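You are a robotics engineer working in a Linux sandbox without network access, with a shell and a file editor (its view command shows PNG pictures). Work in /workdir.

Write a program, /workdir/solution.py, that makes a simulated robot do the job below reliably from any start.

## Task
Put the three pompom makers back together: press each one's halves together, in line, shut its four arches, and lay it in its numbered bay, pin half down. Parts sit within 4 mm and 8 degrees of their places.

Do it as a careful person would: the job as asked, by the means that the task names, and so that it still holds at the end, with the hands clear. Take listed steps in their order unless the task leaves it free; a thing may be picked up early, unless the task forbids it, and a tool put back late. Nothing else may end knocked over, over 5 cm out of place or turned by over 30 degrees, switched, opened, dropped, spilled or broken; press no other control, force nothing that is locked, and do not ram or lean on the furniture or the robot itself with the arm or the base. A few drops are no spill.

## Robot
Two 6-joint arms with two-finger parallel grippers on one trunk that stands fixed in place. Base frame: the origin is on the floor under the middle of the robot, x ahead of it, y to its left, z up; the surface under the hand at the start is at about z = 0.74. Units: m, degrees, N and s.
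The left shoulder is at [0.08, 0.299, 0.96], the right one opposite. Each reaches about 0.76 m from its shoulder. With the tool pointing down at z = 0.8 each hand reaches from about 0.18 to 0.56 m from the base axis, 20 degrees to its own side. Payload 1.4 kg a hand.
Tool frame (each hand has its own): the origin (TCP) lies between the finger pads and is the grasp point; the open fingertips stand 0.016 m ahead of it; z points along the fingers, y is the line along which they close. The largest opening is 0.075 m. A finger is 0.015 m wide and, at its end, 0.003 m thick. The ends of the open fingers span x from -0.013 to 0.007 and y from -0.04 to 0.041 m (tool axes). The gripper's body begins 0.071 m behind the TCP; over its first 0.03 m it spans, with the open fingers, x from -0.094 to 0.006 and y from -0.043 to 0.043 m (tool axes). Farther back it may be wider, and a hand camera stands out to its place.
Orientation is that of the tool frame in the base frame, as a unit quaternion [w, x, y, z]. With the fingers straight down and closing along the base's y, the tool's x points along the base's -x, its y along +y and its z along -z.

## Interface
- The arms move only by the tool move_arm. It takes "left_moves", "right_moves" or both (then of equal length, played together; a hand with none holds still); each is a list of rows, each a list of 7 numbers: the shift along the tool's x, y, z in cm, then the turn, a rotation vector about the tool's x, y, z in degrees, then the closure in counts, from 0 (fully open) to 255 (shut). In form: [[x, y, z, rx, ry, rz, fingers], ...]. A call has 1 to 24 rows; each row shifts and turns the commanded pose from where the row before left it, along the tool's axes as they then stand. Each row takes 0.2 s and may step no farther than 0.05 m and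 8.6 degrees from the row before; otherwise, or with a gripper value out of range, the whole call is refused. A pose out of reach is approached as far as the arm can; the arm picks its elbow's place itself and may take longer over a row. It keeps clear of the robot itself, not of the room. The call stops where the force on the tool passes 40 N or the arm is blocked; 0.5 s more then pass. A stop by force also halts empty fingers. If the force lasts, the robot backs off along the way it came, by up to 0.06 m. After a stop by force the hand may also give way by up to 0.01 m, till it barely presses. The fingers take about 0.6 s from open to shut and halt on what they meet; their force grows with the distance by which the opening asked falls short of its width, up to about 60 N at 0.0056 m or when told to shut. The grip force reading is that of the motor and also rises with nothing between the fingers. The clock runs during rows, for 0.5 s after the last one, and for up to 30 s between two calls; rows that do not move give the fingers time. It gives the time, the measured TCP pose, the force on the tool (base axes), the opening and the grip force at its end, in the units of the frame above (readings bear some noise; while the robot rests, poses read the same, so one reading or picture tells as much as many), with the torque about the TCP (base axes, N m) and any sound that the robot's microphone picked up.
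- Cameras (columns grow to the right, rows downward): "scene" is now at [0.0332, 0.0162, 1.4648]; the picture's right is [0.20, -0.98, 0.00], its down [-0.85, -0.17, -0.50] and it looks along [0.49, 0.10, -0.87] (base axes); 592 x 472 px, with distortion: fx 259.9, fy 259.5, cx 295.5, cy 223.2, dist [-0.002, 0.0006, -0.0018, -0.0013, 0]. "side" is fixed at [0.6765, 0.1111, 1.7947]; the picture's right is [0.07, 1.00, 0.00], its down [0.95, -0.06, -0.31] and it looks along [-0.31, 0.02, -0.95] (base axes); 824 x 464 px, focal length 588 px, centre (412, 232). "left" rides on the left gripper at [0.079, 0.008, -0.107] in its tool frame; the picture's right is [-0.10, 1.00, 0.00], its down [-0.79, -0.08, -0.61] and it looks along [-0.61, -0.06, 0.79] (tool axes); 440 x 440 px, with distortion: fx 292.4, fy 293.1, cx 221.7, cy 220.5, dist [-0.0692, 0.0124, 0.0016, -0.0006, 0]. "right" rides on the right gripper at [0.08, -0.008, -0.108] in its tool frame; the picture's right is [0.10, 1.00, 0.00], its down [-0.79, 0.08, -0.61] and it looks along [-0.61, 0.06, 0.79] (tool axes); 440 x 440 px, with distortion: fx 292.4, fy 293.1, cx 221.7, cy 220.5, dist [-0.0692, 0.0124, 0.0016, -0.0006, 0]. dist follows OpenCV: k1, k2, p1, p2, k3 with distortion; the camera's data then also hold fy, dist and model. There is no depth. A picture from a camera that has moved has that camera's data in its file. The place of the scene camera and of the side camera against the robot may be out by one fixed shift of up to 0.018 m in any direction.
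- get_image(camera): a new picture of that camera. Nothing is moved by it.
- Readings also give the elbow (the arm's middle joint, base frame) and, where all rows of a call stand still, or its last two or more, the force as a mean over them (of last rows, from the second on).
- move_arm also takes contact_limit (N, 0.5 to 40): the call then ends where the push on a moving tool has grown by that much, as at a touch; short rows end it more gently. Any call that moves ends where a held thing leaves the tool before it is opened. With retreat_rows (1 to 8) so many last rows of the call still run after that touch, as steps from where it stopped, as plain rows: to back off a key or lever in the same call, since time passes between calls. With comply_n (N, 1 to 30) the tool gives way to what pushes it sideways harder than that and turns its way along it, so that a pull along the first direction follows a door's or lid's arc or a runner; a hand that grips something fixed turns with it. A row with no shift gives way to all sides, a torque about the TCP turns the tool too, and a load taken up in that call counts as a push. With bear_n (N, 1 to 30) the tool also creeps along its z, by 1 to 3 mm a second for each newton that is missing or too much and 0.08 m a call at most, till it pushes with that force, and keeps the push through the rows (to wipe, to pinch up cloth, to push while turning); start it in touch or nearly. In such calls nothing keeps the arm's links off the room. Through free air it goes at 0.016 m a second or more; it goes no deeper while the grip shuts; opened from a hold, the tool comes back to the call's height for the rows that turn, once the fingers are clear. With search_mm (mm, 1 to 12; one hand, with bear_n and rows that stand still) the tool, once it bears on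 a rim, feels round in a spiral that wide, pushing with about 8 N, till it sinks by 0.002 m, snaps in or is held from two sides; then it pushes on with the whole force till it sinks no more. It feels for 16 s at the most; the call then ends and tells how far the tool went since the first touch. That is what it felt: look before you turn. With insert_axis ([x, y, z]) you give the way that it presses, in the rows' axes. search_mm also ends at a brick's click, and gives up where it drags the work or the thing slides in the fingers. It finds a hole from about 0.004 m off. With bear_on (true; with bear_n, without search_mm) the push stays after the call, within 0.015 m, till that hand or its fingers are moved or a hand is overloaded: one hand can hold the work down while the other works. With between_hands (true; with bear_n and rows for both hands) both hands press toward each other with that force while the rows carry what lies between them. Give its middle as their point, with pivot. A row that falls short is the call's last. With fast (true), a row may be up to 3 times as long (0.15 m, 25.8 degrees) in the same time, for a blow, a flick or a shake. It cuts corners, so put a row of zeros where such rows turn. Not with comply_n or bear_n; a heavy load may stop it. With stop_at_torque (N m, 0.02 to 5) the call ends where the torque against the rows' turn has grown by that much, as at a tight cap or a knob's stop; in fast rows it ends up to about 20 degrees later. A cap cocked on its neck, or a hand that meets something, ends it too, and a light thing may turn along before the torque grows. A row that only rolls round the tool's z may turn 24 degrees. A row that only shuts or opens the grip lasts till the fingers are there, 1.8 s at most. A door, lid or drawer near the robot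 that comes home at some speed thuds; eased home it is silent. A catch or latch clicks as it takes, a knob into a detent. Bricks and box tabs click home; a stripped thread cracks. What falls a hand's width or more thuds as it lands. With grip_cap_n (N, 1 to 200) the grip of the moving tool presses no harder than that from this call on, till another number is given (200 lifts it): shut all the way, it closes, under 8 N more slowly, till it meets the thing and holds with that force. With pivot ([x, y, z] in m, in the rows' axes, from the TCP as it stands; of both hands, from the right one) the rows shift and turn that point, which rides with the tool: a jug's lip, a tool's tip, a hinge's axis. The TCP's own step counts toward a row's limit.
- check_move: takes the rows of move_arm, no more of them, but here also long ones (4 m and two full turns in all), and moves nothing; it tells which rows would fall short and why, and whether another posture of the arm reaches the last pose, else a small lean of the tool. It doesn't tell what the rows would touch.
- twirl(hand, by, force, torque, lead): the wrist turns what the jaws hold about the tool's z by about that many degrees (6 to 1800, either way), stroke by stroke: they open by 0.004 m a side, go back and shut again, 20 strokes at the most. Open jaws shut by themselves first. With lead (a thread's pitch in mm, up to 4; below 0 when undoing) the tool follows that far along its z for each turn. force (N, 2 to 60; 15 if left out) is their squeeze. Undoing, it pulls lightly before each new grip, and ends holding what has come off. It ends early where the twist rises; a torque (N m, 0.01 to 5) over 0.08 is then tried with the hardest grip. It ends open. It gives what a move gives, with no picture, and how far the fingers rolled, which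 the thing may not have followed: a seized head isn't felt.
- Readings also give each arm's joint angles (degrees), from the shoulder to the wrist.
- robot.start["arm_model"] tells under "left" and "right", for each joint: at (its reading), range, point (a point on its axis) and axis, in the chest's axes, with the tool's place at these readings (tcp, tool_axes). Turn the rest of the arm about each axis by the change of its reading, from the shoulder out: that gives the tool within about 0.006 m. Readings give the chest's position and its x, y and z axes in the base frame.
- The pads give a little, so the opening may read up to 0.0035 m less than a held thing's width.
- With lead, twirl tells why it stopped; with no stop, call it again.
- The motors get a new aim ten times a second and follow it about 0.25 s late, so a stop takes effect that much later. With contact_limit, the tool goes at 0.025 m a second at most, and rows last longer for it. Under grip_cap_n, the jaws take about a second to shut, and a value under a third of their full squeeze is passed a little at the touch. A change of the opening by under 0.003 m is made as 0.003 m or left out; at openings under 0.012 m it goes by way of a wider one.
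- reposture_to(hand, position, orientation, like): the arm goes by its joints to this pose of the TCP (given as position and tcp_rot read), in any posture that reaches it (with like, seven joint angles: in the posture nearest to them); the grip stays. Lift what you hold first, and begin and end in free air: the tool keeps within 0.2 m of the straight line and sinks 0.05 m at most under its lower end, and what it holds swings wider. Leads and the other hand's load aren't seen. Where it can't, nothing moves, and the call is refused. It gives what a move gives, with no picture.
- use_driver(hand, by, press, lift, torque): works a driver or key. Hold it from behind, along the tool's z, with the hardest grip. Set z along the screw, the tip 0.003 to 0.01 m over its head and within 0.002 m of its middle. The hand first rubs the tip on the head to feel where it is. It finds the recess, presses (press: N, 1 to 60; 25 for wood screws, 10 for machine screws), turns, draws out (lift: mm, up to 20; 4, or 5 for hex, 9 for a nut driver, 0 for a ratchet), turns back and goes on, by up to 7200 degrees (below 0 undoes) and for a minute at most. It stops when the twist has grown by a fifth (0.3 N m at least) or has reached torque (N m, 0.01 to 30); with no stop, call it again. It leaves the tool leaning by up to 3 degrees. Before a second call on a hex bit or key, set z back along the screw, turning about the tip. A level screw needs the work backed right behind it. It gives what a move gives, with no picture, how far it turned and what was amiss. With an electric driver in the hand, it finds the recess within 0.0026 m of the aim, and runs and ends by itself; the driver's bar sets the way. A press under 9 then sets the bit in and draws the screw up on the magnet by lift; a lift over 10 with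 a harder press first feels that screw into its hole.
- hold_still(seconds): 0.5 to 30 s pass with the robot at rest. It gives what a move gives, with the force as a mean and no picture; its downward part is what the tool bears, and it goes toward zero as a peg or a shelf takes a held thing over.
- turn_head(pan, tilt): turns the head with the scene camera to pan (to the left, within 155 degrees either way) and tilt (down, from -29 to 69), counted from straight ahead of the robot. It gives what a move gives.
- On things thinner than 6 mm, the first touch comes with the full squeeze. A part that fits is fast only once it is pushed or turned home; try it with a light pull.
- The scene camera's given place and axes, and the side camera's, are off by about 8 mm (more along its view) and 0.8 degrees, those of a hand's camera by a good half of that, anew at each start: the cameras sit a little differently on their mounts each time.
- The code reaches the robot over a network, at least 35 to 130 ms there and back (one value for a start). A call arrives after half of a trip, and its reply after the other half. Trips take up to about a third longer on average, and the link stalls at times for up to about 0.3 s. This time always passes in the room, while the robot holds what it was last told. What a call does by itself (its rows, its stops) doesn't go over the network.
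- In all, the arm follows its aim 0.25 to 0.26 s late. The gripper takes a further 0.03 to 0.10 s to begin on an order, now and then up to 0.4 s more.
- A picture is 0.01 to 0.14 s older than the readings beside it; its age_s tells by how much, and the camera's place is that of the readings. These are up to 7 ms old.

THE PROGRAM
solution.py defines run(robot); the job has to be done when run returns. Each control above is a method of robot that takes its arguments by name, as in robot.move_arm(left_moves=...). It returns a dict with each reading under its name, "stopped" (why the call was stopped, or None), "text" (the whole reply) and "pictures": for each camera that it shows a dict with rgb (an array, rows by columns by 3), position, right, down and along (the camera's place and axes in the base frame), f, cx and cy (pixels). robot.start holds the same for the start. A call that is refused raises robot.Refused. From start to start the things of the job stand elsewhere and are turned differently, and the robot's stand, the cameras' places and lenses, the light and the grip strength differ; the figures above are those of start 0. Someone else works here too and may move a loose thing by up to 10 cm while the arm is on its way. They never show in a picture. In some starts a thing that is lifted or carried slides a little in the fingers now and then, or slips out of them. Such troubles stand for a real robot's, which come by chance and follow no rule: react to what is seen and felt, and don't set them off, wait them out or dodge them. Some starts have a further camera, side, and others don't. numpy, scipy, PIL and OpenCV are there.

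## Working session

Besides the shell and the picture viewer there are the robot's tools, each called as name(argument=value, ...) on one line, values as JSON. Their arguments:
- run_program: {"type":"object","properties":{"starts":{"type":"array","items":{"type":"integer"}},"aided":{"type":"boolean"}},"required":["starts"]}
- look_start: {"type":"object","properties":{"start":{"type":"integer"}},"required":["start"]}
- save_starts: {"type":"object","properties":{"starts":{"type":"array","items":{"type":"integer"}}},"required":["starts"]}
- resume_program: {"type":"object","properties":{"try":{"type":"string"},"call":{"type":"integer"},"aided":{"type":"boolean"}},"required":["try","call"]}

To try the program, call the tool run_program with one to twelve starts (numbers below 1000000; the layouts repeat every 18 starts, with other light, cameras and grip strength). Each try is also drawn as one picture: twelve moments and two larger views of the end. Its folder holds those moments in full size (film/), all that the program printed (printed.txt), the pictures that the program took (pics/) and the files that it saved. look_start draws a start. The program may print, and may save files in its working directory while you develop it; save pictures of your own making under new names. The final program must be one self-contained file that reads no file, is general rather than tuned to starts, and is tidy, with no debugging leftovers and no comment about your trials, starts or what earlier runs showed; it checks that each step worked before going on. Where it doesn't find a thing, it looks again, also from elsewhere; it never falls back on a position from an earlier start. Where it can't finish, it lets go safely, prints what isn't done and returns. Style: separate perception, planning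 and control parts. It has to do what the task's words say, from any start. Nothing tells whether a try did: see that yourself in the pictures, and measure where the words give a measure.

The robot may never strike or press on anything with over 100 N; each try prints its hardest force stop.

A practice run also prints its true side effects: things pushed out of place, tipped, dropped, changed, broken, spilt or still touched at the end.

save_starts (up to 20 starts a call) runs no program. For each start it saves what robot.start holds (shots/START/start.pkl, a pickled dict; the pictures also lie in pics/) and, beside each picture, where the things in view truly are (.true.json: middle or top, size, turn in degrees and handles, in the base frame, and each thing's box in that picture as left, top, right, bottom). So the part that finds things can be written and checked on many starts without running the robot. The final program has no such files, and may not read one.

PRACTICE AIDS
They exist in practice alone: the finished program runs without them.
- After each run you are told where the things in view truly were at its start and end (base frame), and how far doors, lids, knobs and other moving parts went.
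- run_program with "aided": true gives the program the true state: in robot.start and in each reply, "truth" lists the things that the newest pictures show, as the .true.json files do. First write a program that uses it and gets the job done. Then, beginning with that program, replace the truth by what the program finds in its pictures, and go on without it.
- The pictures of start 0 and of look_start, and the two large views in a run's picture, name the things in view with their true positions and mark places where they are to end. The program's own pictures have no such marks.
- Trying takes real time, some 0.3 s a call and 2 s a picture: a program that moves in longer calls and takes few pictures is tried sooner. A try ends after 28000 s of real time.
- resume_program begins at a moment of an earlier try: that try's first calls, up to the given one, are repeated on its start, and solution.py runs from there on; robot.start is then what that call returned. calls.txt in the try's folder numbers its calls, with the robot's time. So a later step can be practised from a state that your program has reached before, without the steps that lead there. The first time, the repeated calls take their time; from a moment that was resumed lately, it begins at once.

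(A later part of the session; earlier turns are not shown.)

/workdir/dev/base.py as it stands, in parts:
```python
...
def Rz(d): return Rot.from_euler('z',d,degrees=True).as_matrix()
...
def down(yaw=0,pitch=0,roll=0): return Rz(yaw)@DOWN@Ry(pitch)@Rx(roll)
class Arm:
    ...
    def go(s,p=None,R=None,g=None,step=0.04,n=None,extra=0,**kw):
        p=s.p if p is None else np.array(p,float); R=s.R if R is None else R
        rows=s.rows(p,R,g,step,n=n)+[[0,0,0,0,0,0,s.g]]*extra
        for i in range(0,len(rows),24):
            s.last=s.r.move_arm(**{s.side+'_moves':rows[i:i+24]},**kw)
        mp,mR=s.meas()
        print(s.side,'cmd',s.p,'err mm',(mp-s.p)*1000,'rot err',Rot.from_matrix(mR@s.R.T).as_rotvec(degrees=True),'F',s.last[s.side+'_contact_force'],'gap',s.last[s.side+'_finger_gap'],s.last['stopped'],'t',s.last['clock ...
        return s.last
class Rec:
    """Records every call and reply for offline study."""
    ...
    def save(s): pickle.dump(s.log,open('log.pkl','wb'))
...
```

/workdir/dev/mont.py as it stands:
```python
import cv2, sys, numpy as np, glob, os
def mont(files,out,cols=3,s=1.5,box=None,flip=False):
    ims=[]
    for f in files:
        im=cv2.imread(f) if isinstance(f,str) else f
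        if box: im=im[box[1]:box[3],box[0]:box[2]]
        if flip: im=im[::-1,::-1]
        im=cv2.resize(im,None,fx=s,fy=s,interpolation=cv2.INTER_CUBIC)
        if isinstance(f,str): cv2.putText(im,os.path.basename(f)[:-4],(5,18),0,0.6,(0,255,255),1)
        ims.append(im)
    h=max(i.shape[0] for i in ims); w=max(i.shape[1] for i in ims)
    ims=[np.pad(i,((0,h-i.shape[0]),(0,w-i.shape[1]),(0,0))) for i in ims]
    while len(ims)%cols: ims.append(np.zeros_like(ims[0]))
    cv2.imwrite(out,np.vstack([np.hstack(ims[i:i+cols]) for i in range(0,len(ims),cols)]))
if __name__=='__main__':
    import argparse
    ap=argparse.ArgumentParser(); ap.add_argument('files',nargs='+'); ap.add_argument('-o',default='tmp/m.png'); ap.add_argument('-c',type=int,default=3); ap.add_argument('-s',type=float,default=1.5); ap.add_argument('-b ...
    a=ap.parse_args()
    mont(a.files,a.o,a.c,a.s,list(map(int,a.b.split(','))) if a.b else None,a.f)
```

run_program(starts=[4], aided=true)

```text
start 4: the program ran to its end; ended at 315 s after 194 calls; force stops 0; side effects: none; picture: runs/007_start4/film.png
truly, at the start (base frame, m): pin half middle [0.334, 0.143, 0.762], turned -43.0 degrees; pin half middle [0.415, 0.343, 0.762], turned 136.0 degrees; pin half middle [0.351, 0.241, 0.762], turned 126.0 degrees; socket half middle [0.39, -0.426, 0.757], turned 7.0 degrees; socket half middle [0.333, -0.047, 0.757], turned 69.0 degrees; socket half middle [0.427, -0.31, 0.757], turned -158.0 degrees; teal second upper arch middle [0.311, -0.109, 0.754], turned to 170.0 degrees (shut 0.0, open 180.0); teal first upper arch middle [0.356, 0.014, 0.754], turned to 168.0 degrees (shut 0.0, open 180.0); work board middle [0.436, -0.08, 0.744], turned -90.0 degrees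; white second lower arch middle [0.294, 0.18, 0.76], turned to 168.0 degrees (shut 0.0, open 180.0); white first lower arch middle [0.376, 0.107, 0.76], turned to 172.0 degrees (shut 0.0, open 180.0); blue second lower arch middle [0.398, 0.182, 0.761], turned to 170.0 degrees (shut 0.0, open 180.0); blue first lower arch middle [0.305, 0.301, 0.761], turned to 168.0 degrees (shut 0.0, open 180.0); maker holder middle [0.53, -0.083, 0.759], turned -90.0 degrees; teal second lower arch middle [0.463, 0.298, 0.76], turned to 169.0 degrees (shut 0.0, open 180.0); blue first upper arch middle [0.358, -0.342, 0.754], turned to 170.0 degrees (shut 0.0, open 180.0)
truly, at the end (base frame, m): pin half middle [0.334, 0.143, 0.762], turned -43.0 degrees; pin half middle [0.415, 0.343, 0.762], turned 136.0 degrees; pin half middle [0.351, 0.241, 0.762], turned 126.0 degrees; socket half middle [0.39, -0.426, 0.757], turned 7.0 degrees; socket half middle [0.333, -0.047, 0.757], turned 69.0 degrees; socket half middle [0.427, -0.31, 0.757], turned -158.0 degrees; white second upper arch middle [0.336, -0.434, 0.754], turned to 171.0 degrees (shut 0.0, open 180.0); teal first lower arch middle [0.367, 0.387, 0.76], turned to 170.0 degrees (shut 0.0, open 180.0); blue first lower arch middle [0.305, 0.301, 0.761], turned to 168.0 degrees (shut 0.0, open 180.0); blue first upper arch middle [0.358, -0.342, 0.754], turned to 170.0 degrees (shut 0.0, open 180.0); white first upper arch middle [0.445, -0.421, 0.754], turned to 166.0 degrees (shut 0.0, open 180.0); teal second lower arch middle [0.463, 0.298, 0.76], turned to 169.0 degrees (shut 0.0, open 180.0); white second lower arch middle [0.294, 0.18, 0.76], turned to 168.0 degrees (shut 0.0, open 180.0); blue second upper arch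 middle [0.496, -0.279, 0.754], turned to 169.0 degrees (shut 0.0, open 180.0); blue second lower arch middle [0.398, 0.182, 0.761], turned to 170.0 degrees (shut 0.0, open 180.0); teal second upper arch middle [0.311, -0.109, 0.754], turned to 170.0 degrees (shut 0.0, open 180.0)
truly, parts that move: teal second upper arch turns from 0 (shut) to 180 (open) degrees: 170 at the start, 170 to 170 on the way, 170 at the end; teal first upper arch turns from 0 (shut) to 180 (open) degrees: 168 at the start, 168 to 168 on the way, 168 at the end; white second lower arch turns from 0 (shut) to 180 (open) degrees: 168 at the start, 168 to 168 on the way, 168 at the end; white first lower arch turns from 0 (shut) to 180 (open) degrees: 172 at the start, 172 to 172 on the way, 172 at the end; blue second lower arch turns from 0 (shut) to 180 (open) degrees: 170 at the start, 170 to 170 on the way, 170 at the end; blue first lower arch turns from 0 (shut) to 180 (open) degrees: 168 at the start, 168 to 168 on the way, 168 at the end; teal second lower arch turns from 0 (shut) to 180 (open) degrees: 169 at the start, 169 to 169 on the way, 169 at the end; blue first upper arch turns from 0 (shut) to 180 (open) degrees: 170 at the start, 170 to 170 on the way, 170 at the end
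right cmd [ 0.25 -0.45  0.95] err mm [-4.2  4.3 -2.5] rot err [-0.1324  0.3915 -0.2689] F [-2.3, 1.9, -1.2] gap 0.075 None t 2.6 []
off 0.01956610545292693 clock: 9.9
left_position: [0.3315, 0.1444, 0.7957]
left_tcp_rot: [-0.007, 0.364, 0.931, 0.003]
left_contact_force: [2.6, -3.1, -0.8]
left_torque: [0.05, 0.02, 0.0]
left_finger_gap: 0.075
left_grip_force: 0.1
left_joint angles: [31.5, 31.3, 0.0, 109.0, 40.6, 90.2, -11.2]
left_elbow: [0.1941, 0.218, 1
left cmd [0.3573 0.2769 0.9127] err mm [ 0.8955  0.441  -4.3066] rot err [ 0.1016  0.3472 -0.331 ] F [-1.0, -0.5, -1.7] gap 0.075 None t 141.5 []
left cmd [0.25 0.45 0.95] err mm [ 1.9  0.5 -1.9] rot err [-0.8397 -1.2924 -0.816 ] F [-1.3, -0.9, -1.6] gap 0.075 None t 145.5 []
off 0.016923805496520204 clock: 230.6
left_position: [0.253, 0.4525, 0.9494]
left_tcp_rot: [0.011, -0.254, 0.967, -0.009]
left_contact_force: [-0.7, -0.5, -0.7]
left_torque: [-0.01, -0.01, 0.02]
left_finger_gap: 0.075
left_grip_force: 0.2
left_joint angles: [-37.8, 3.5, 0.0, 107.8, 67.9, 88.6, -8.3]
left_elbow: [0.0889, 0.3
right cmd [ 0.4711 -0.1466  0.9424] err mm [ -0.6737  -2.1522 -12.9502] rot err [-0.4017  1.1615 -0.3094] F [-3.8, -0.6, -2.6] gap 0.075 None t 312.8 []
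right cmd [ 0.25 -0.45  0.95] err mm [ 1.3  0.9 -4.4] rot err [ 0.4133 -0.2295 -0.1583] F [-3.2, 2.4, -1.3] gap 0.075 None t 315.3 []
75
```

```bash
cd /workdir; cat > tmp/t.py <<'E'
import sys; sys.path.insert(0,'dev')
from base import *; from mont import mont
log=pickle.load(open('runs/007_start4/log.pkl','rb')); meta=pickle.load(open('runs/007_start4/meta.pkl','rb'))
ims=[]
for i,(n,side,t) in enumerate(meta):
    im=log[n][2]['pictures'][side]['rgb'][:300,:,::-1].copy(); cv2.putText(im,str(i),(5,30),0,1,(0,255,255),2); ims.append(im)
mont(ims,'tmp/a.png',9,0.5)
E
python3 tmp/t.py
```

```text
(no output)
```

View /workdir/tmp/a.png

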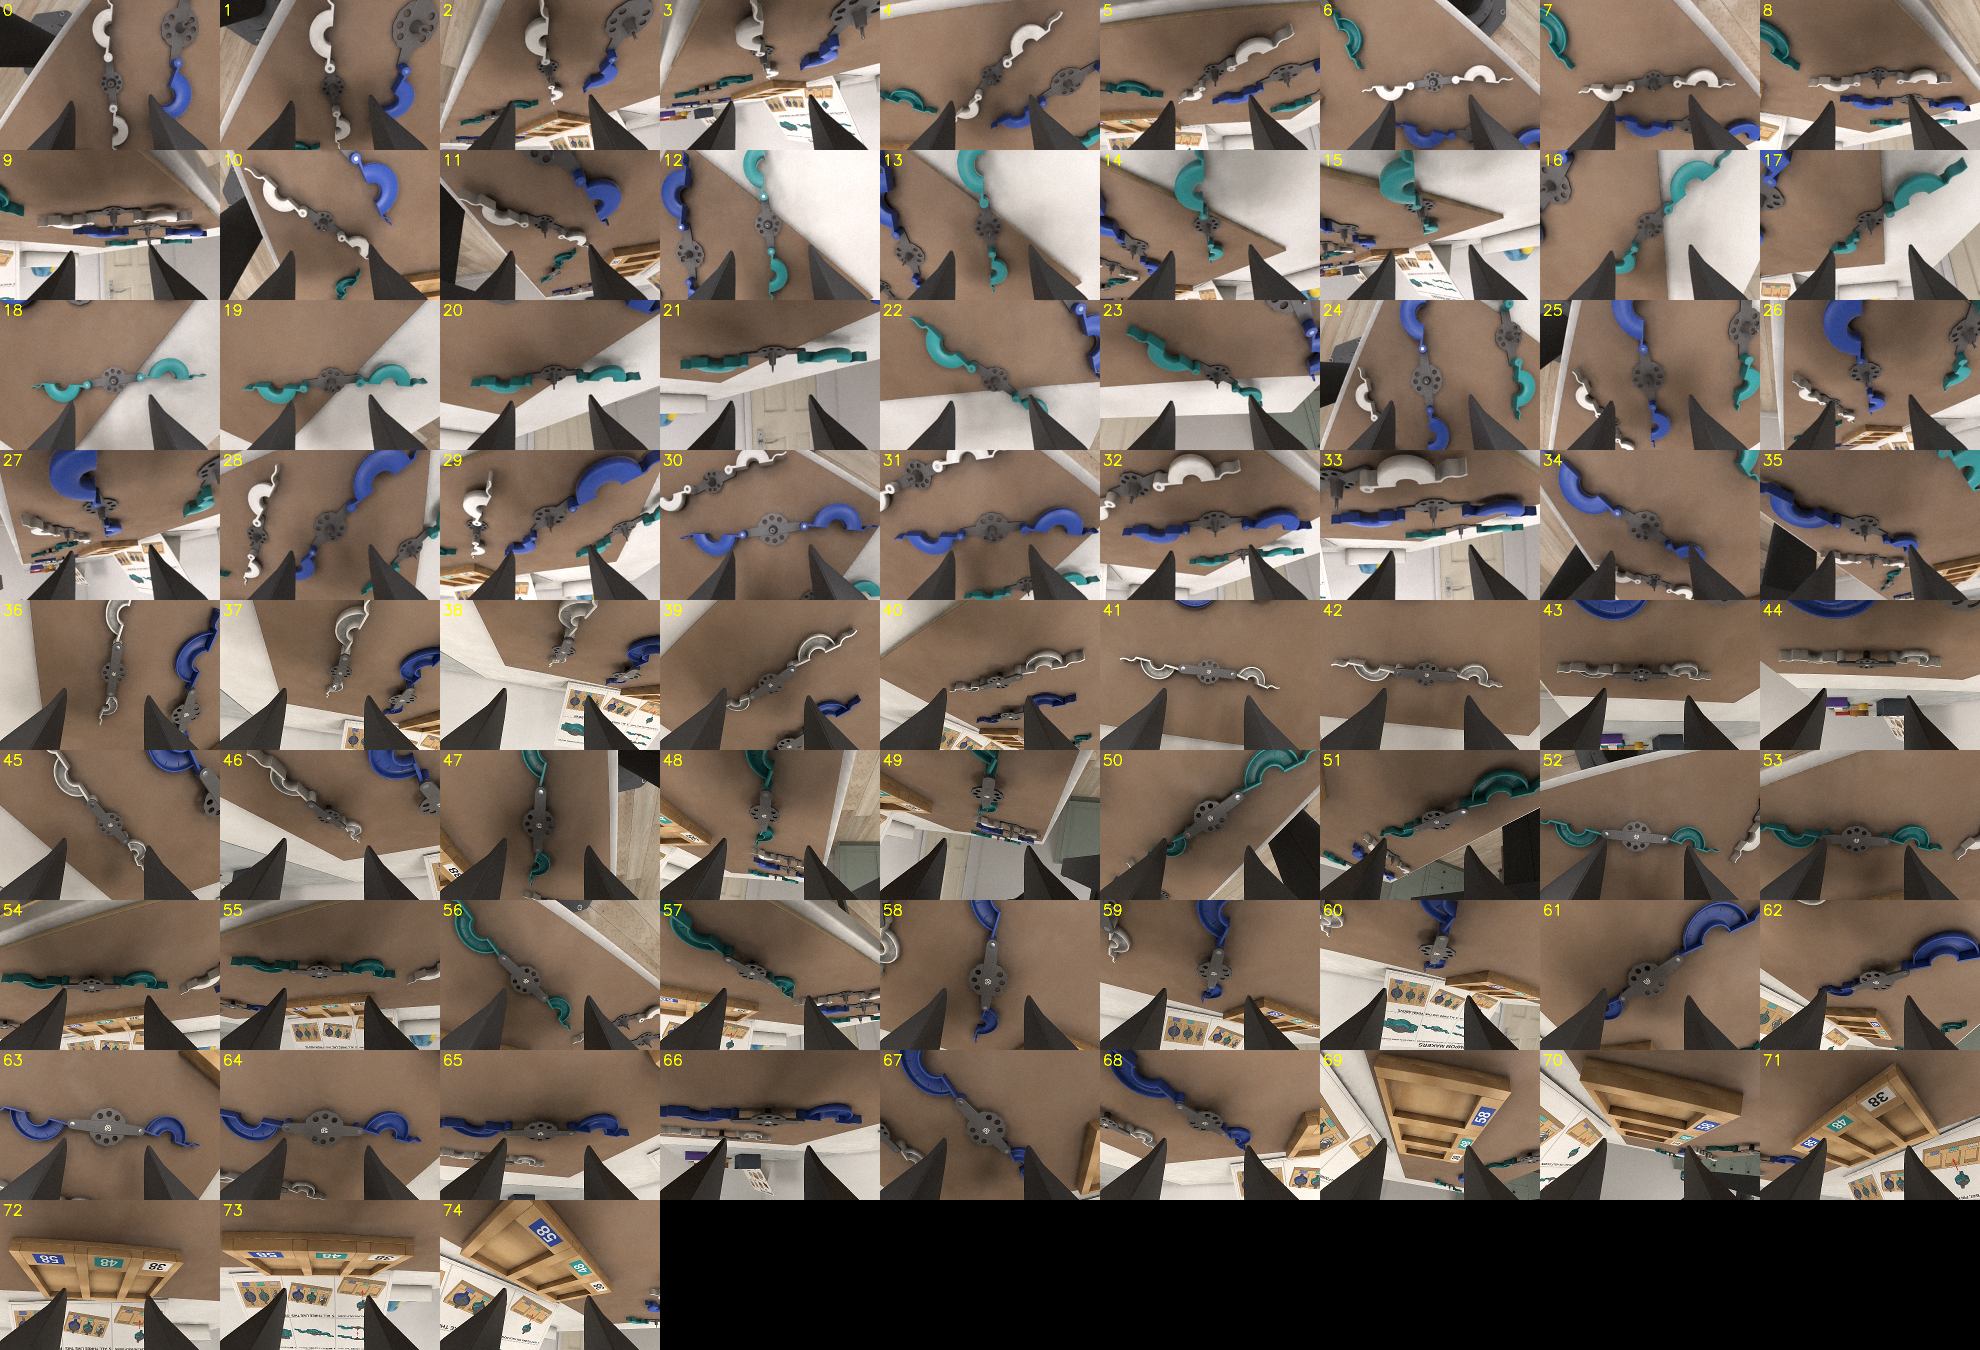

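```bash
cd /workdir; cat > dev/cam.py <<'E'
import numpy as np, cv2
class Cam:
    def __init__(s,pic):
        s.rgb=pic['rgb']; s.p=np.array(pic['position'],float)
        u,_,v=np.linalg.svd(np.array([pic['right'],pic['down'],pic['along']],float).T); s.R=u@v
        s.f=np.array([pic['f'],pic.get('fy',pic['f'])]); s.c=np.array([pic['cx'],pic['cy']]); s.k=np.array(pic.get('dist',np.zeros(5)),float)
    def proj_c(s,X):
        x=X[...,0]/X[...,2]; y=X[...,1]/X[...,2]; r=x*x+y*y; k1,k2,p1,p2,k3=s.k
        g=1+r*(k1+r*(k2+r*k3))
        return np.stack([x*g+2*p1*x*y+p2*(r+2*x*x),y*g+p1*(r+2*y*y)+2*p2*x*y],-1)*s.f+s.c
    def proj(s,X): return s.proj_c((X-s.p)@s.R)
def rect(cam,o,ex,ey,xr,yr,ppm=8,gain=1.0,grid=True):
    xs=np.arange(xr[0],xr[1],1/ppm); ys=np.arange(yr[1],yr[0],-1/ppm)
    X=o+xs[None,:,None]*ex/1000+ys[:,None,None]*ey/1000
    uv=cam.proj(X).astype(np.float32)
    im=cv2.remap(cam.rgb[...,::-1],uv[...,0],uv[...,1],cv2.INTER_CUBIC)
    im=np.clip(im*gain,0,255).astype(np.uint8)
    if grid:
        ov=im.copy()
        for x in range(int(np.ceil(xr[0]/10))*10,int(xr[1]),10):
            c=int((x-xr[0])*ppm); cv2.line(ov,(c,0),(c,im.shape[0]),(0,255,255),1); cv2.putText(im,str(x),(c+2,12),0,0.45,(0,255,255),1)
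        for y in range(int(np.ceil(yr[0]/10))*10,int(yr[1]),10):
            c=int((yr[1]-y)*ppm); cv2.line(ov,(0,c),(im.shape[1],c),(0,255,255),1); cv2.putText(im,str(y),(2,c-2),0,0.45,(0,255,255),1)
        im=cv2.addWeighted(im,0.7,ov,0.3,0)
    return im
E
cat > tmp/t.py <<'E'
import sys; sys.path.insert(0,'dev')
from base import *; from mont import mont; from cam import *
log=pickle.load(open('runs/007_start4/log.pkl','rb')); meta=pickle.load(open('runs/007_start4/meta.pkl','rb'))
ims=[]
for i,mode in ((30,0),(33,1),(63,0),(66,1),(6,0),(9,1)):
    n,side,t=meta[i]; cam=Cam(log[n][2]['pictures'][side]); c=np.array(t['centre']); R=Rz(t['yaw'])
    if mode==0: c[2]=0.765; ims.append(rect(cam,c,R[:,0],R[:,1],(-130,130),(-32,32),7.5,1.3))
    else: c[2]=0.749; ims.append(rect(cam,c,R[:,0],R[:,2],(-130,130),(-10,32),7.5,1.5))
cv2.imwrite('tmp/a.png',np.vstack(ims[:4]))
E
python3 tmp/t.py
```

```text
(no output)
```

View /workdir/tmp/a.png

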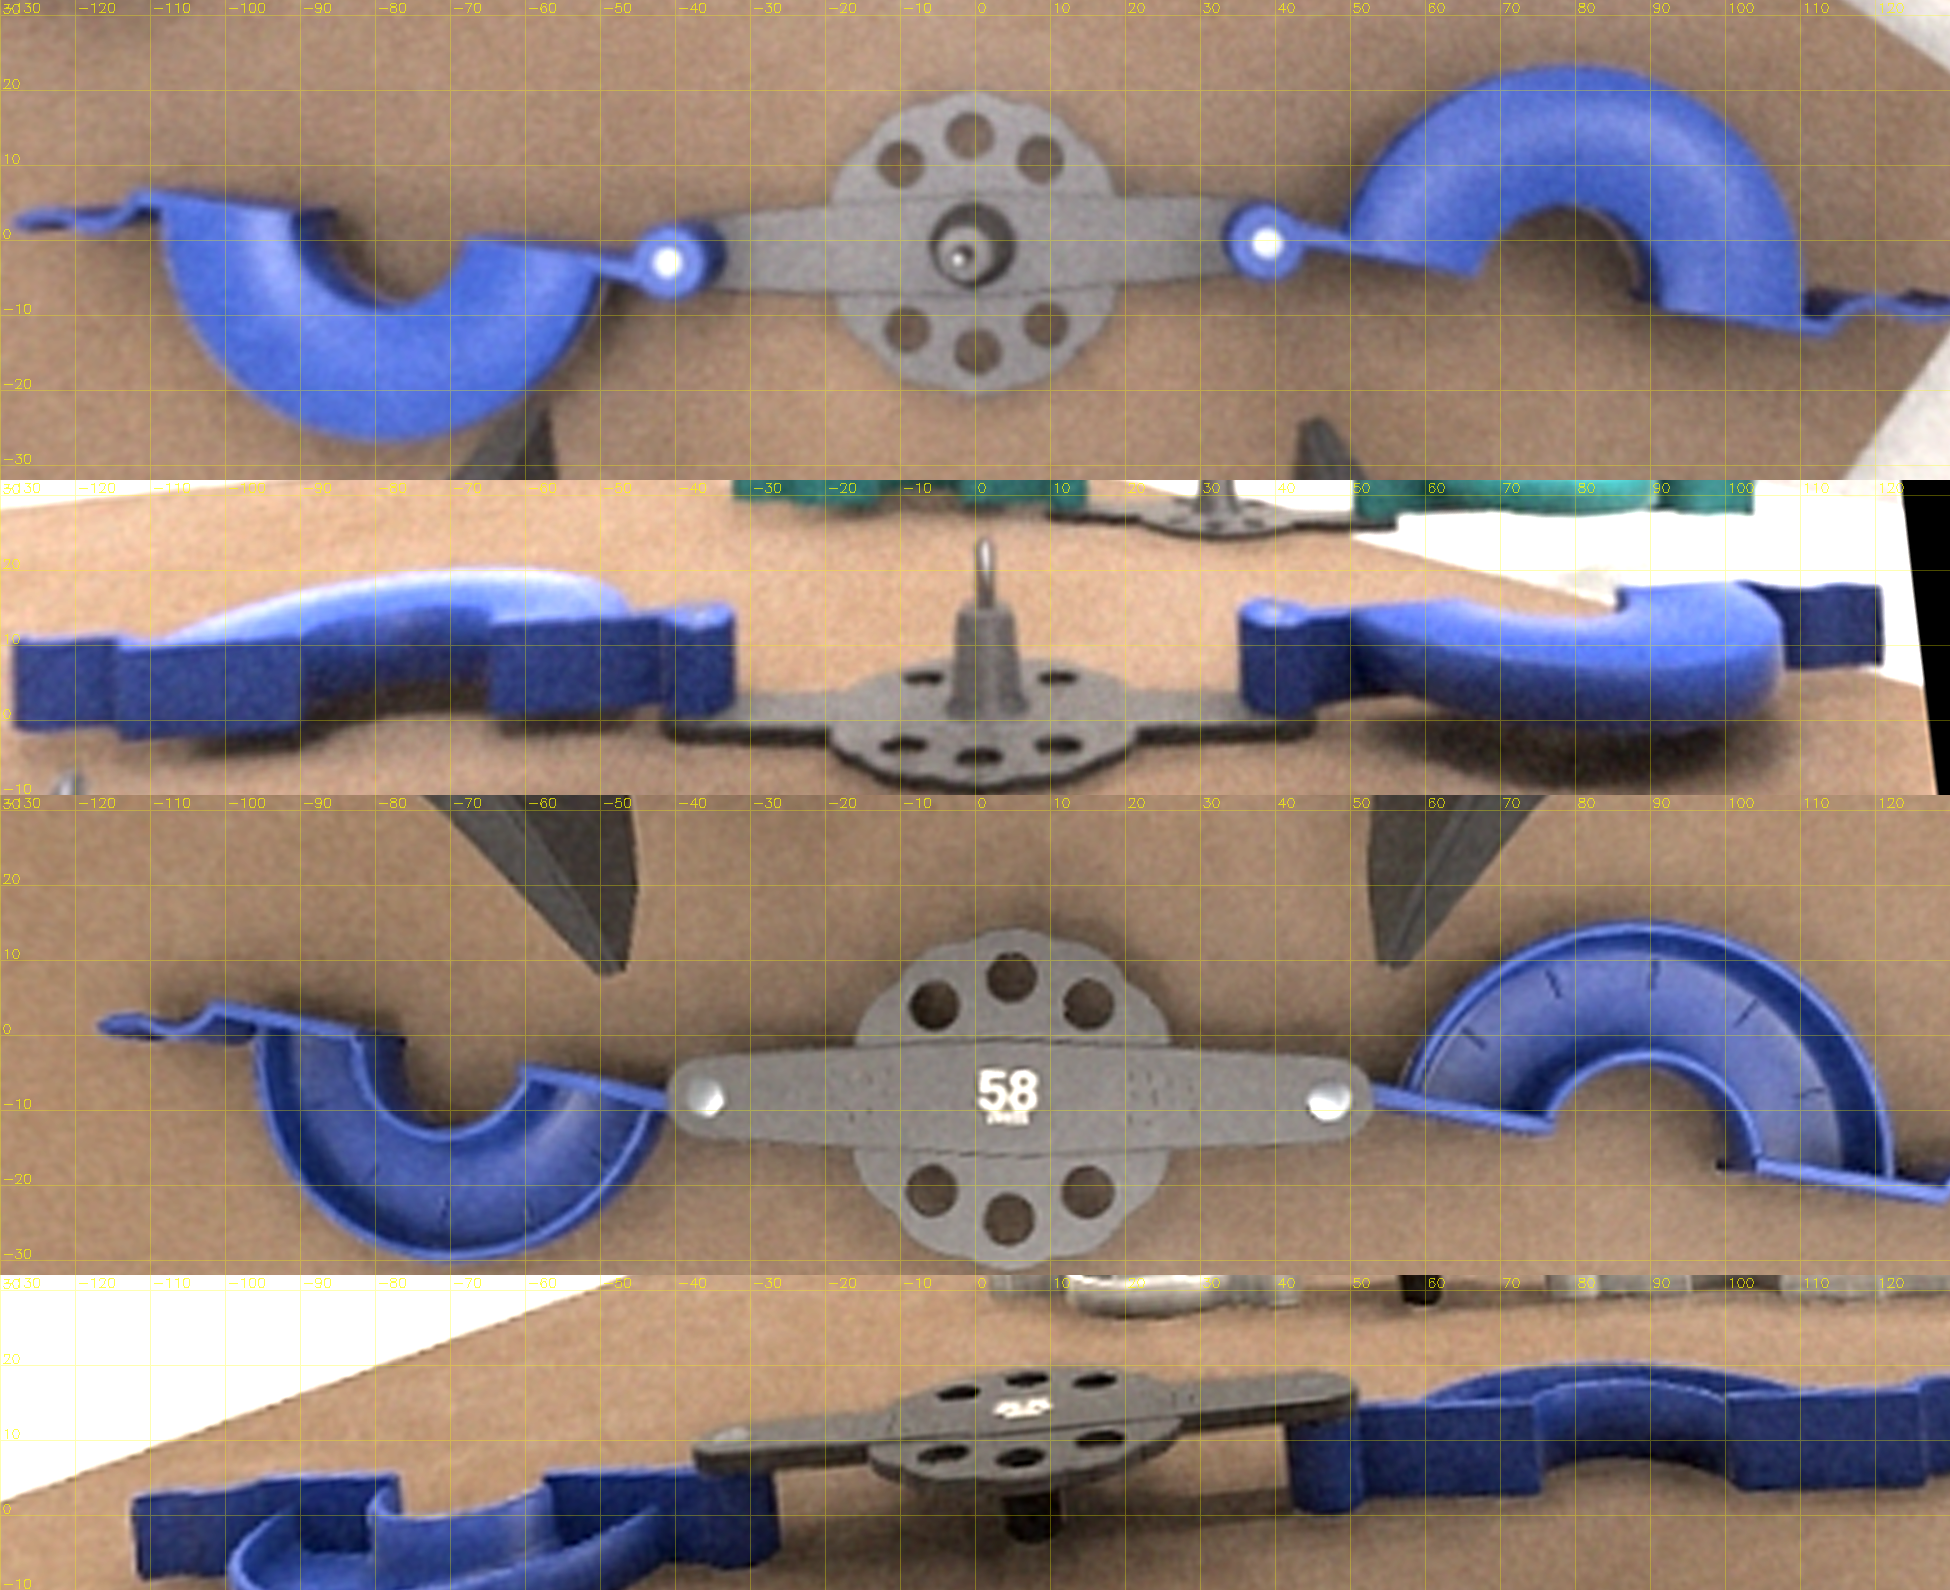

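```bash
cd /workdir; cat > solution.py <<'E'
import sys; sys.path.insert(0,'/workdir/dev')
from base import *
from kin import *
def run(robot):
    robot=Rec(robot)
    try: go(robot)
    finally: robot.save()
def go(robot):
    L=Arm(robot,'left'); R=Arm(robot,'right')
    def show():
        rep=robot.get_image(camera='side')
        print([(t['name'],t['centre'],t.get('yaw',t.get('now'))) for t in rep['truth'] if 'blue' in t['name'] and 'lower' in t['name'] or t['name']=='pin half' and t['size'][0]>0.085])
    piv=np.array([0.411,0.345,0.769])
    pt=lambda a,r=0.05: piv+r*np.array([np.cos(np.radians(a)),np.sin(np.radians(a)),0])
    Rm=down(0,-10)
    L.go(pt(220)+[0,0,0.04],Rm,255)
    L.go(pt(220)+[0,0,-0.003],step=0.01); robot.get_image(camera='left')
    for a in range(205,60,-15):
        L.go(pt(a),step=0.004); robot.get_image(camera='left'); show()
    L.go(L.p+[0,0,0.08],g=0); robot.get_image(camera='left'); show()
E
```

```text
(no output)
```

run_program(starts=[0], aided=true)

```text
start 0: the program ran to its end; ended at 22 s after 36 calls; force stops 0; side effects: none; picture: runs/008_start0/film.png
truly, at the start (base frame, m): pin half middle [0.386, 0.203, 0.762], turned 8.0 degrees; pin half middle [0.441, 0.498, 0.762], turned -133.0 degrees; pin half middle [0.45, 0.344, 0.762], turned -1.0 degrees; socket half middle [0.346, -0.232, 0.757], turned 98.0 degrees; socket half middle [0.332, 0.008, 0.757], turned -83.0 degrees; socket half middle [0.477, -0.17, 0.757], turned -42.0 degrees; teal first upper arch middle [0.341, -0.057, 0.754], turned to 168.0 degrees (shut 0.0, open 180.0); teal second upper arch middle [0.322, 0.073, 0.754], turned to 170.0 degrees (shut 0.0, open 180.0); white first upper arch middle [0.339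, -0.177, 0.754], turned to 166.0 degrees (shut 0.0, open 180.0); blue second upper arch middle [0.419, -0.121, 0.754], turned to 169.0 degrees (shut 0.0, open 180.0); work board middle [0.436, 0.07, 0.744], turned -90.0 degrees; white second lower arch middle [0.331, 0.196, 0.76], turned to 168.0 degrees (shut 0.0, open 180.0); blue second lower arch middle [0.374, 0.343, 0.761], turned to 170.0 degrees (shut 0.0, open 180.0); white first lower arch middle [0.44, 0.212, 0.76], turned to 172.0 degrees (shut 0.0, open 180.0); teal first lower arch middle [0.397, 0.449, 0.76], turned to 170.0 degrees (shut 0.0, open 180.0); maker holder middle [0.53, 0.067, 0.759], turned -90.0 degrees
truly, at the end (base frame, m): pin half middle [0.386, 0.203, 0.762], turned 8.0 degrees; pin half middle [0.469, 0.54, 0.755], turned -141.0 degrees; pin half middle [0.469, 0.381, 0.762], turned -53.0 degrees; socket half middle [0.346, -0.232, 0.757], turned 98.0 degrees; socket half middle [0.332, 0.008, 0.757], turned -83.0 degrees; socket half middle [0.477, -0.17, 0.757], turned -42.0 degrees; blue second lower arch middle [0.419, 0.438, 0.761], turned to 174.2 degrees (shut 0.0, open 180.0); teal first lower arch middle [0.42, 0.497, 0.758], turned to 169.8 degrees (shut 0.0, open 180.0); blue first lower arch middle [0.516, 0.321, 0.761], turned to 168.0 degrees (shut 0.0, open 180.0); white first lower arch middle [0.44, 0.212, 0.76], turned to 172.0 degrees (shut 0.0, open 180.0); teal first upper arch middle [0.341, -0.057, 0.754], turned to 168.0 degrees (shut 0.0, open 180.0); white second lower arch middle [0.331, 0.196, 0.76], turned to 168.0 degrees (shut 0.0, open 180.0); teal second lower arch middle [0.519, 0.582, 0.75], turned to 169.1 degrees (shut 0.0, open 180.0);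 teal second upper arch middle [0.322, 0.073, 0.754], turned to 170.0 degrees (shut 0.0, open 180.0); white first upper arch middle [0.339, -0.177, 0.754], turned to 166.0 degrees (shut 0.0, open 180.0); blue second upper arch middle [0.419, -0.121, 0.754], turned to 169.0 degrees (shut 0.0, open 180.0)
truly, parts that move: teal first upper arch turns from 0 (shut) to 180 (open) degrees: 168 at the start, 168 to 168 on the way, 168 at the end; teal second upper arch turns from 0 (shut) to 180 (open) degrees: 170 at the start, 170 to 170 on the way, 170 at the end; white first upper arch turns from 0 (shut) to 180 (open) degrees: 166 at the start, 166 to 166 on the way, 166 at the end; blue second upper arch turns from 0 (shut) to 180 (open) degrees: 169 at the start, 169 to 169 on the way, 169 at the end; white second lower arch turns from 0 (shut) to 180 (open) degrees: 168 at the start, 168 to 168 on the way, 168 at the end; blue second lower arch turns from 0 (shut) to 180 (open) degrees: 170 at the start, 169.5 to 174.2 on the way, 174.2 at the end; white first lower arch turns from 0 (shut) to 180 (open) degrees: 172 at the start, 172 to 172 on the way, 172 at the end; teal first lower arch turns from 0 (shut) to 180 (open) degrees: 170 at the start, 169.8 to 170 on the way, 169.8 at the end
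', [0.375, 0.361, 0.761], 169.6), ('blue first lower arch', [0.524, 0.333, 0.761], 168.0)]
left cmd [0.364  0.3621 0.769 ] err mm [-0.5154 -3.401  -0.6   ] rot err [-0.665  -0.2125 -0.2882] F [-1.7, -1.4, 0.7] gap 0.0 None t 10.4 []
[('pin half', [0.45, 0.351, 0.762], -23.0), ('blue second lower arch', [0.379, 0.378, 0.761], 169.5), ('blue first lower arch', [0.521, 0.323, 0.761], 168.0)]
left cmd [0.37   0.3737 0.769 ] err mm [ 0.5576 -2.6788  1.6   ] rot err [-0.2183 -0.5548 -0.1341] F [-2.9, -1.0, 0.9] gap 0.0 None t 12.1 []
[('pin half', [0.453, 0.354, 0.762], -30.0), ('blue second lower arch', [0.386, 0.389, 0.761], 169.5), ('blue first lower arch', [0.519, 0.317, 0.761], 168.0)]
left cmd [0.3789 0.3833 0.769 ] err mm [-0.5606 -2.6022  1.3   ] rot err [-0.1141 -0.4407 -0.01  ] F [-2.9, -1.2, 1.2] gap 0.0 None t 13.9 []
[('pin half', [0.456, 0.358, 0.762], -36.0), ('blue second lower arch', [0.393, 0.4, 0.761], 170.3), ('blue first lower arch', [0.519, 0.316, 0.761], 168.0)]
left cmd [0.3899 0.3903 0.769 ] err mm [ 0.6309 -1.1154  1.3   ] rot err [ 0.1241 -0.5548 -0.1041] F [-2.0, -1.0, 0.8] gap 0.0 None t 15.6 []
[('pin half', [0.461, 0.362, 0.762], -41.0), ('blue second lower arch', [0.401, 0.408, 0.761], 171.3), ('blue first lower arch', [0.519, 0.314, 0.761], 168.0)]
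left cmd [0.4023 0.3942 0.769 ] err mm [ 1.1824 -0.8404  1.1   ] rot err [ 0.1241 -0.5548 -0.1041] F [-3.6, -1.2, 0.6] gap 0.0 None t 17.3 []
[('pin half', [0.463, 0.365, 0.762], -43.0), ('blue second lower arch', [0.404, 0.413, 0.761], 172.2), ('blue first lower arch', [0.52, 0.315, 0.761], 168.0)]
left cmd [0.4154 0.3948 0.769 ] err mm [0.9422 0.8903 1.7   ] rot err [ 0.1341 -0.5548 -0.2183] F [-2.8, -0.9, 1.1] gap 0.0 None t 19.0 []
[('pin half', [0.465, 0.367, 0.762], -44.0), ('blue second lower arch', [0.407, 0.416, 0.761], 173.1), ('blue first lower arch', [0.521, 0.316, 0.761], 168.0)]
left cmd [0.4281 0.392  0.769 ] err mm [0.399  2.0154 2.1   ] rot err [ 0.1441 -0.5548 -0.3324] F [-4.5, 0.3, 1.1] gap 0.0 None t 20.7 []
[('pin half', [0.474, 0.367, 0.762], -44.0), ('blue second lower arch', [0.416, 0.415, 0.761], 174.0), ('blue first lower arch', [0.531, 0.316, 0.761], 168.0)]
left cmd [0.4281 0.392  0.849 ] err mm [-2.101   2.2154 -5.8   ] rot err [-0.2482  0.8247  0.2083] F [-3.9, -1.8, -1.5] gap 0.0749 None t 22.1 []
[('pin half', [0.469, 0.381, 0.762], -53.0), ('blue second lower arch', [0.419, 0.438, 0.761], 174.2), ('blue first lower arch', [0.516, 0.321, 0.761], 168.0)]
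```

```bash
cd /workdir; cat runs/008*/printed.txt | cut -c1-200;  python3 dev/mont.py $(ls runs/008*/pics/*left.png | grep -v /000_) -o tmp/a.png -c 4 -s 1
```

```text
left cmd [0.3727 0.3129 0.809 ] err mm [ 3.2022 -2.5606  5.1   ] rot err [ 0.0842 -0.9078  0.3526] F [-1.7, -0.8, 1.5] gap 0.0 None t 2.0 []
left cmd [0.3727 0.3129 0.766 ] err mm [ 3.5022 -1.1606  5.5   ] rot err [ 0.0842 -0.6689  0.3523] F [0.0, 0.7, 2.4] gap 0.0 None t 3.6 []
left cmd [0.3657 0.3239 0.769 ] err mm [ 2.0154 -0.4691 -1.2   ] rot err [ 0.3526  0.2442 -0.0842] F [2.5, -0.2, 0.2] gap 0.0 None t 5.2 []
[('pin half', [0.45, 0.345, 0.762], -3.0), ('blue second lower arch', [0.374, 0.345, 0.761], 169.9), ('blue first lower arch', [0.526, 0.343, 0.761], 168.0)]
left cmd [0.3618 0.3363 0.769 ] err mm [ 0.7404 -3.0176 -1.9   ] rot err [-0.3423  0.4822 -0.0299] F [2.3, -1.1, -0.4] gap 0.0 None t 6.9 []
[('pin half', [0.449, 0.346, 0.762], -8.0), ('blue second lower arch', [0.374, 0.354, 0.761], 169.7), ('blue first lower arch', [0.525, 0.337, 0.761], 168.0)]
left cmd [0.3612 0.3494 0.769 ] err mm [ 0.4097 -8.0578 -2.2   ] rot err [-1.3604  0.3585 -0.2341] F [1.2, -1.9, -0.4] gap 0.0 None t 8.7 []
[('pin half', [0.449, 0.347, 0.762], -13.0), ('blue second lower arch', [0.375, 0.361, 0.761], 169.6), ('blue first lower arch', [0.524, 0.333, 0.761], 168.0)]
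left cmd [0.364  0.3621 0.769 ] err mm [-0.5154 -3.401  -0.6   ] rot err [-0.665  -0.2125 -0.2882] F [-1.7, -1.4, 0.7] gap 0.0 None t 10.4 []
[('pin half', [0.45, 0.351, 0.762], -23.0), ('blue second lower arch', [0.379, 0.378, 0.761], 169.5), ('blue first lower arch', [0.521, 0.323, 0.761], 168.0)]
left cmd [0.37   0.3737 0.769 ] err mm [ 0.5576 -2.6788  1.6   ] rot err [-0.2183 -0.5548 -0.1341] F [-2.9, -1.0, 0.9] gap 0.0 None t 12.1 []
[('pin half', [0.453, 0.354, 0.762], -30.0), ('blue second lower arch', [0.386, 0.389, 0.761], 169.5), ('blue first lower arch', [0.519, 0.317, 0.761], 168.0)]
left cmd [0.3789 0.3833 0.769 ] err mm [-0.5606 -2.6022  1.3   ] rot err [-0.1141 -0.4407 -0.01  ] F [-2.9, -1.2, 1.2] gap 0.0 None t 13.9 []
[('pin half', [0.456, 0.358, 0.762], -36.0), ('blue second lower arch', [0.393, 0.4, 0.761], 170.3), ('blue first lower arch', [0.519, 0.316, 0.761], 168.0)]
left cmd [0.3899 0.3903 0.769 ] err mm [ 0.6309 -1.1154  1.3   ] rot err [ 0.1241 -0.5548 -0.1041] F [-2.0, -1.0, 0.8] gap 0.0 None t 15.6 []
[('pin half', [0.461, 0.362, 0.762], -41.0), ('blue second lower arch', [0.401, 0.408, 0.761], 171.3), ('blue first lower arch', [0.519, 0.314, 0.761], 168.0)]
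left cmd [0.4023 0.3942 0.769 ] err mm [ 1.1824 -0.8404  1.1   ] rot err [ 0.1241 -0.5548 -0.1041] F [-3.6, -1.2, 0.6] gap 0.0 None t 17.3 []
[('pin half', [0.463, 0.365, 0.762], -43.0), ('blue second lower arch', [0.404, 0.413, 0.761], 172.2), ('blue first lower arch', [0.52, 0.315, 0.761], 168.0)]
left cmd [0.4154 0.3948 0.769 ] err mm [0.9422 0.8903 1.7   ] rot err [ 0.1341 -0.5548 -0.2183] F [-2.8, -0.9, 1.1] gap 0.0 None t 19.0 []
[('pin half', [0.465, 0.367, 0.762], -44.0), ('blue second lower arch', [0.407, 0.416, 0.761], 173.1), ('blue first lower arch', [0.521, 0.316, 0.761], 168.0)]
left cmd [0.4281 0.392  0.769 ] err mm [0.399  2.0154 2.1   ] rot err [ 0.1441 -0.5548 -0.3324] F [-4.5, 0.3, 1.1] gap 0.0 None t 20.7 []
[('pin half', [0.474, 0.367, 0.762], -44.0), ('blue second lower arch', [0.416, 0.415, 0.761], 174.0), ('blue first lower arch', [0.531, 0.316, 0.761], 168.0)]
left cmd [0.4281 0.392  0.849 ] err mm [-2.101   2.2154 -5.8   ] rot err [-0.2482  0.8247  0.2083] F [-3.9, -1.8, -1.5] gap 0.0749 None t 22.1 []
[('pin half', [0.469, 0.381, 0.762], -53.0), ('blue second lower arch', [0.419, 0.438, 0.761], 174.2), ('blue first lower arch', [0.516, 0.321, 0.761], 168.0)]
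```

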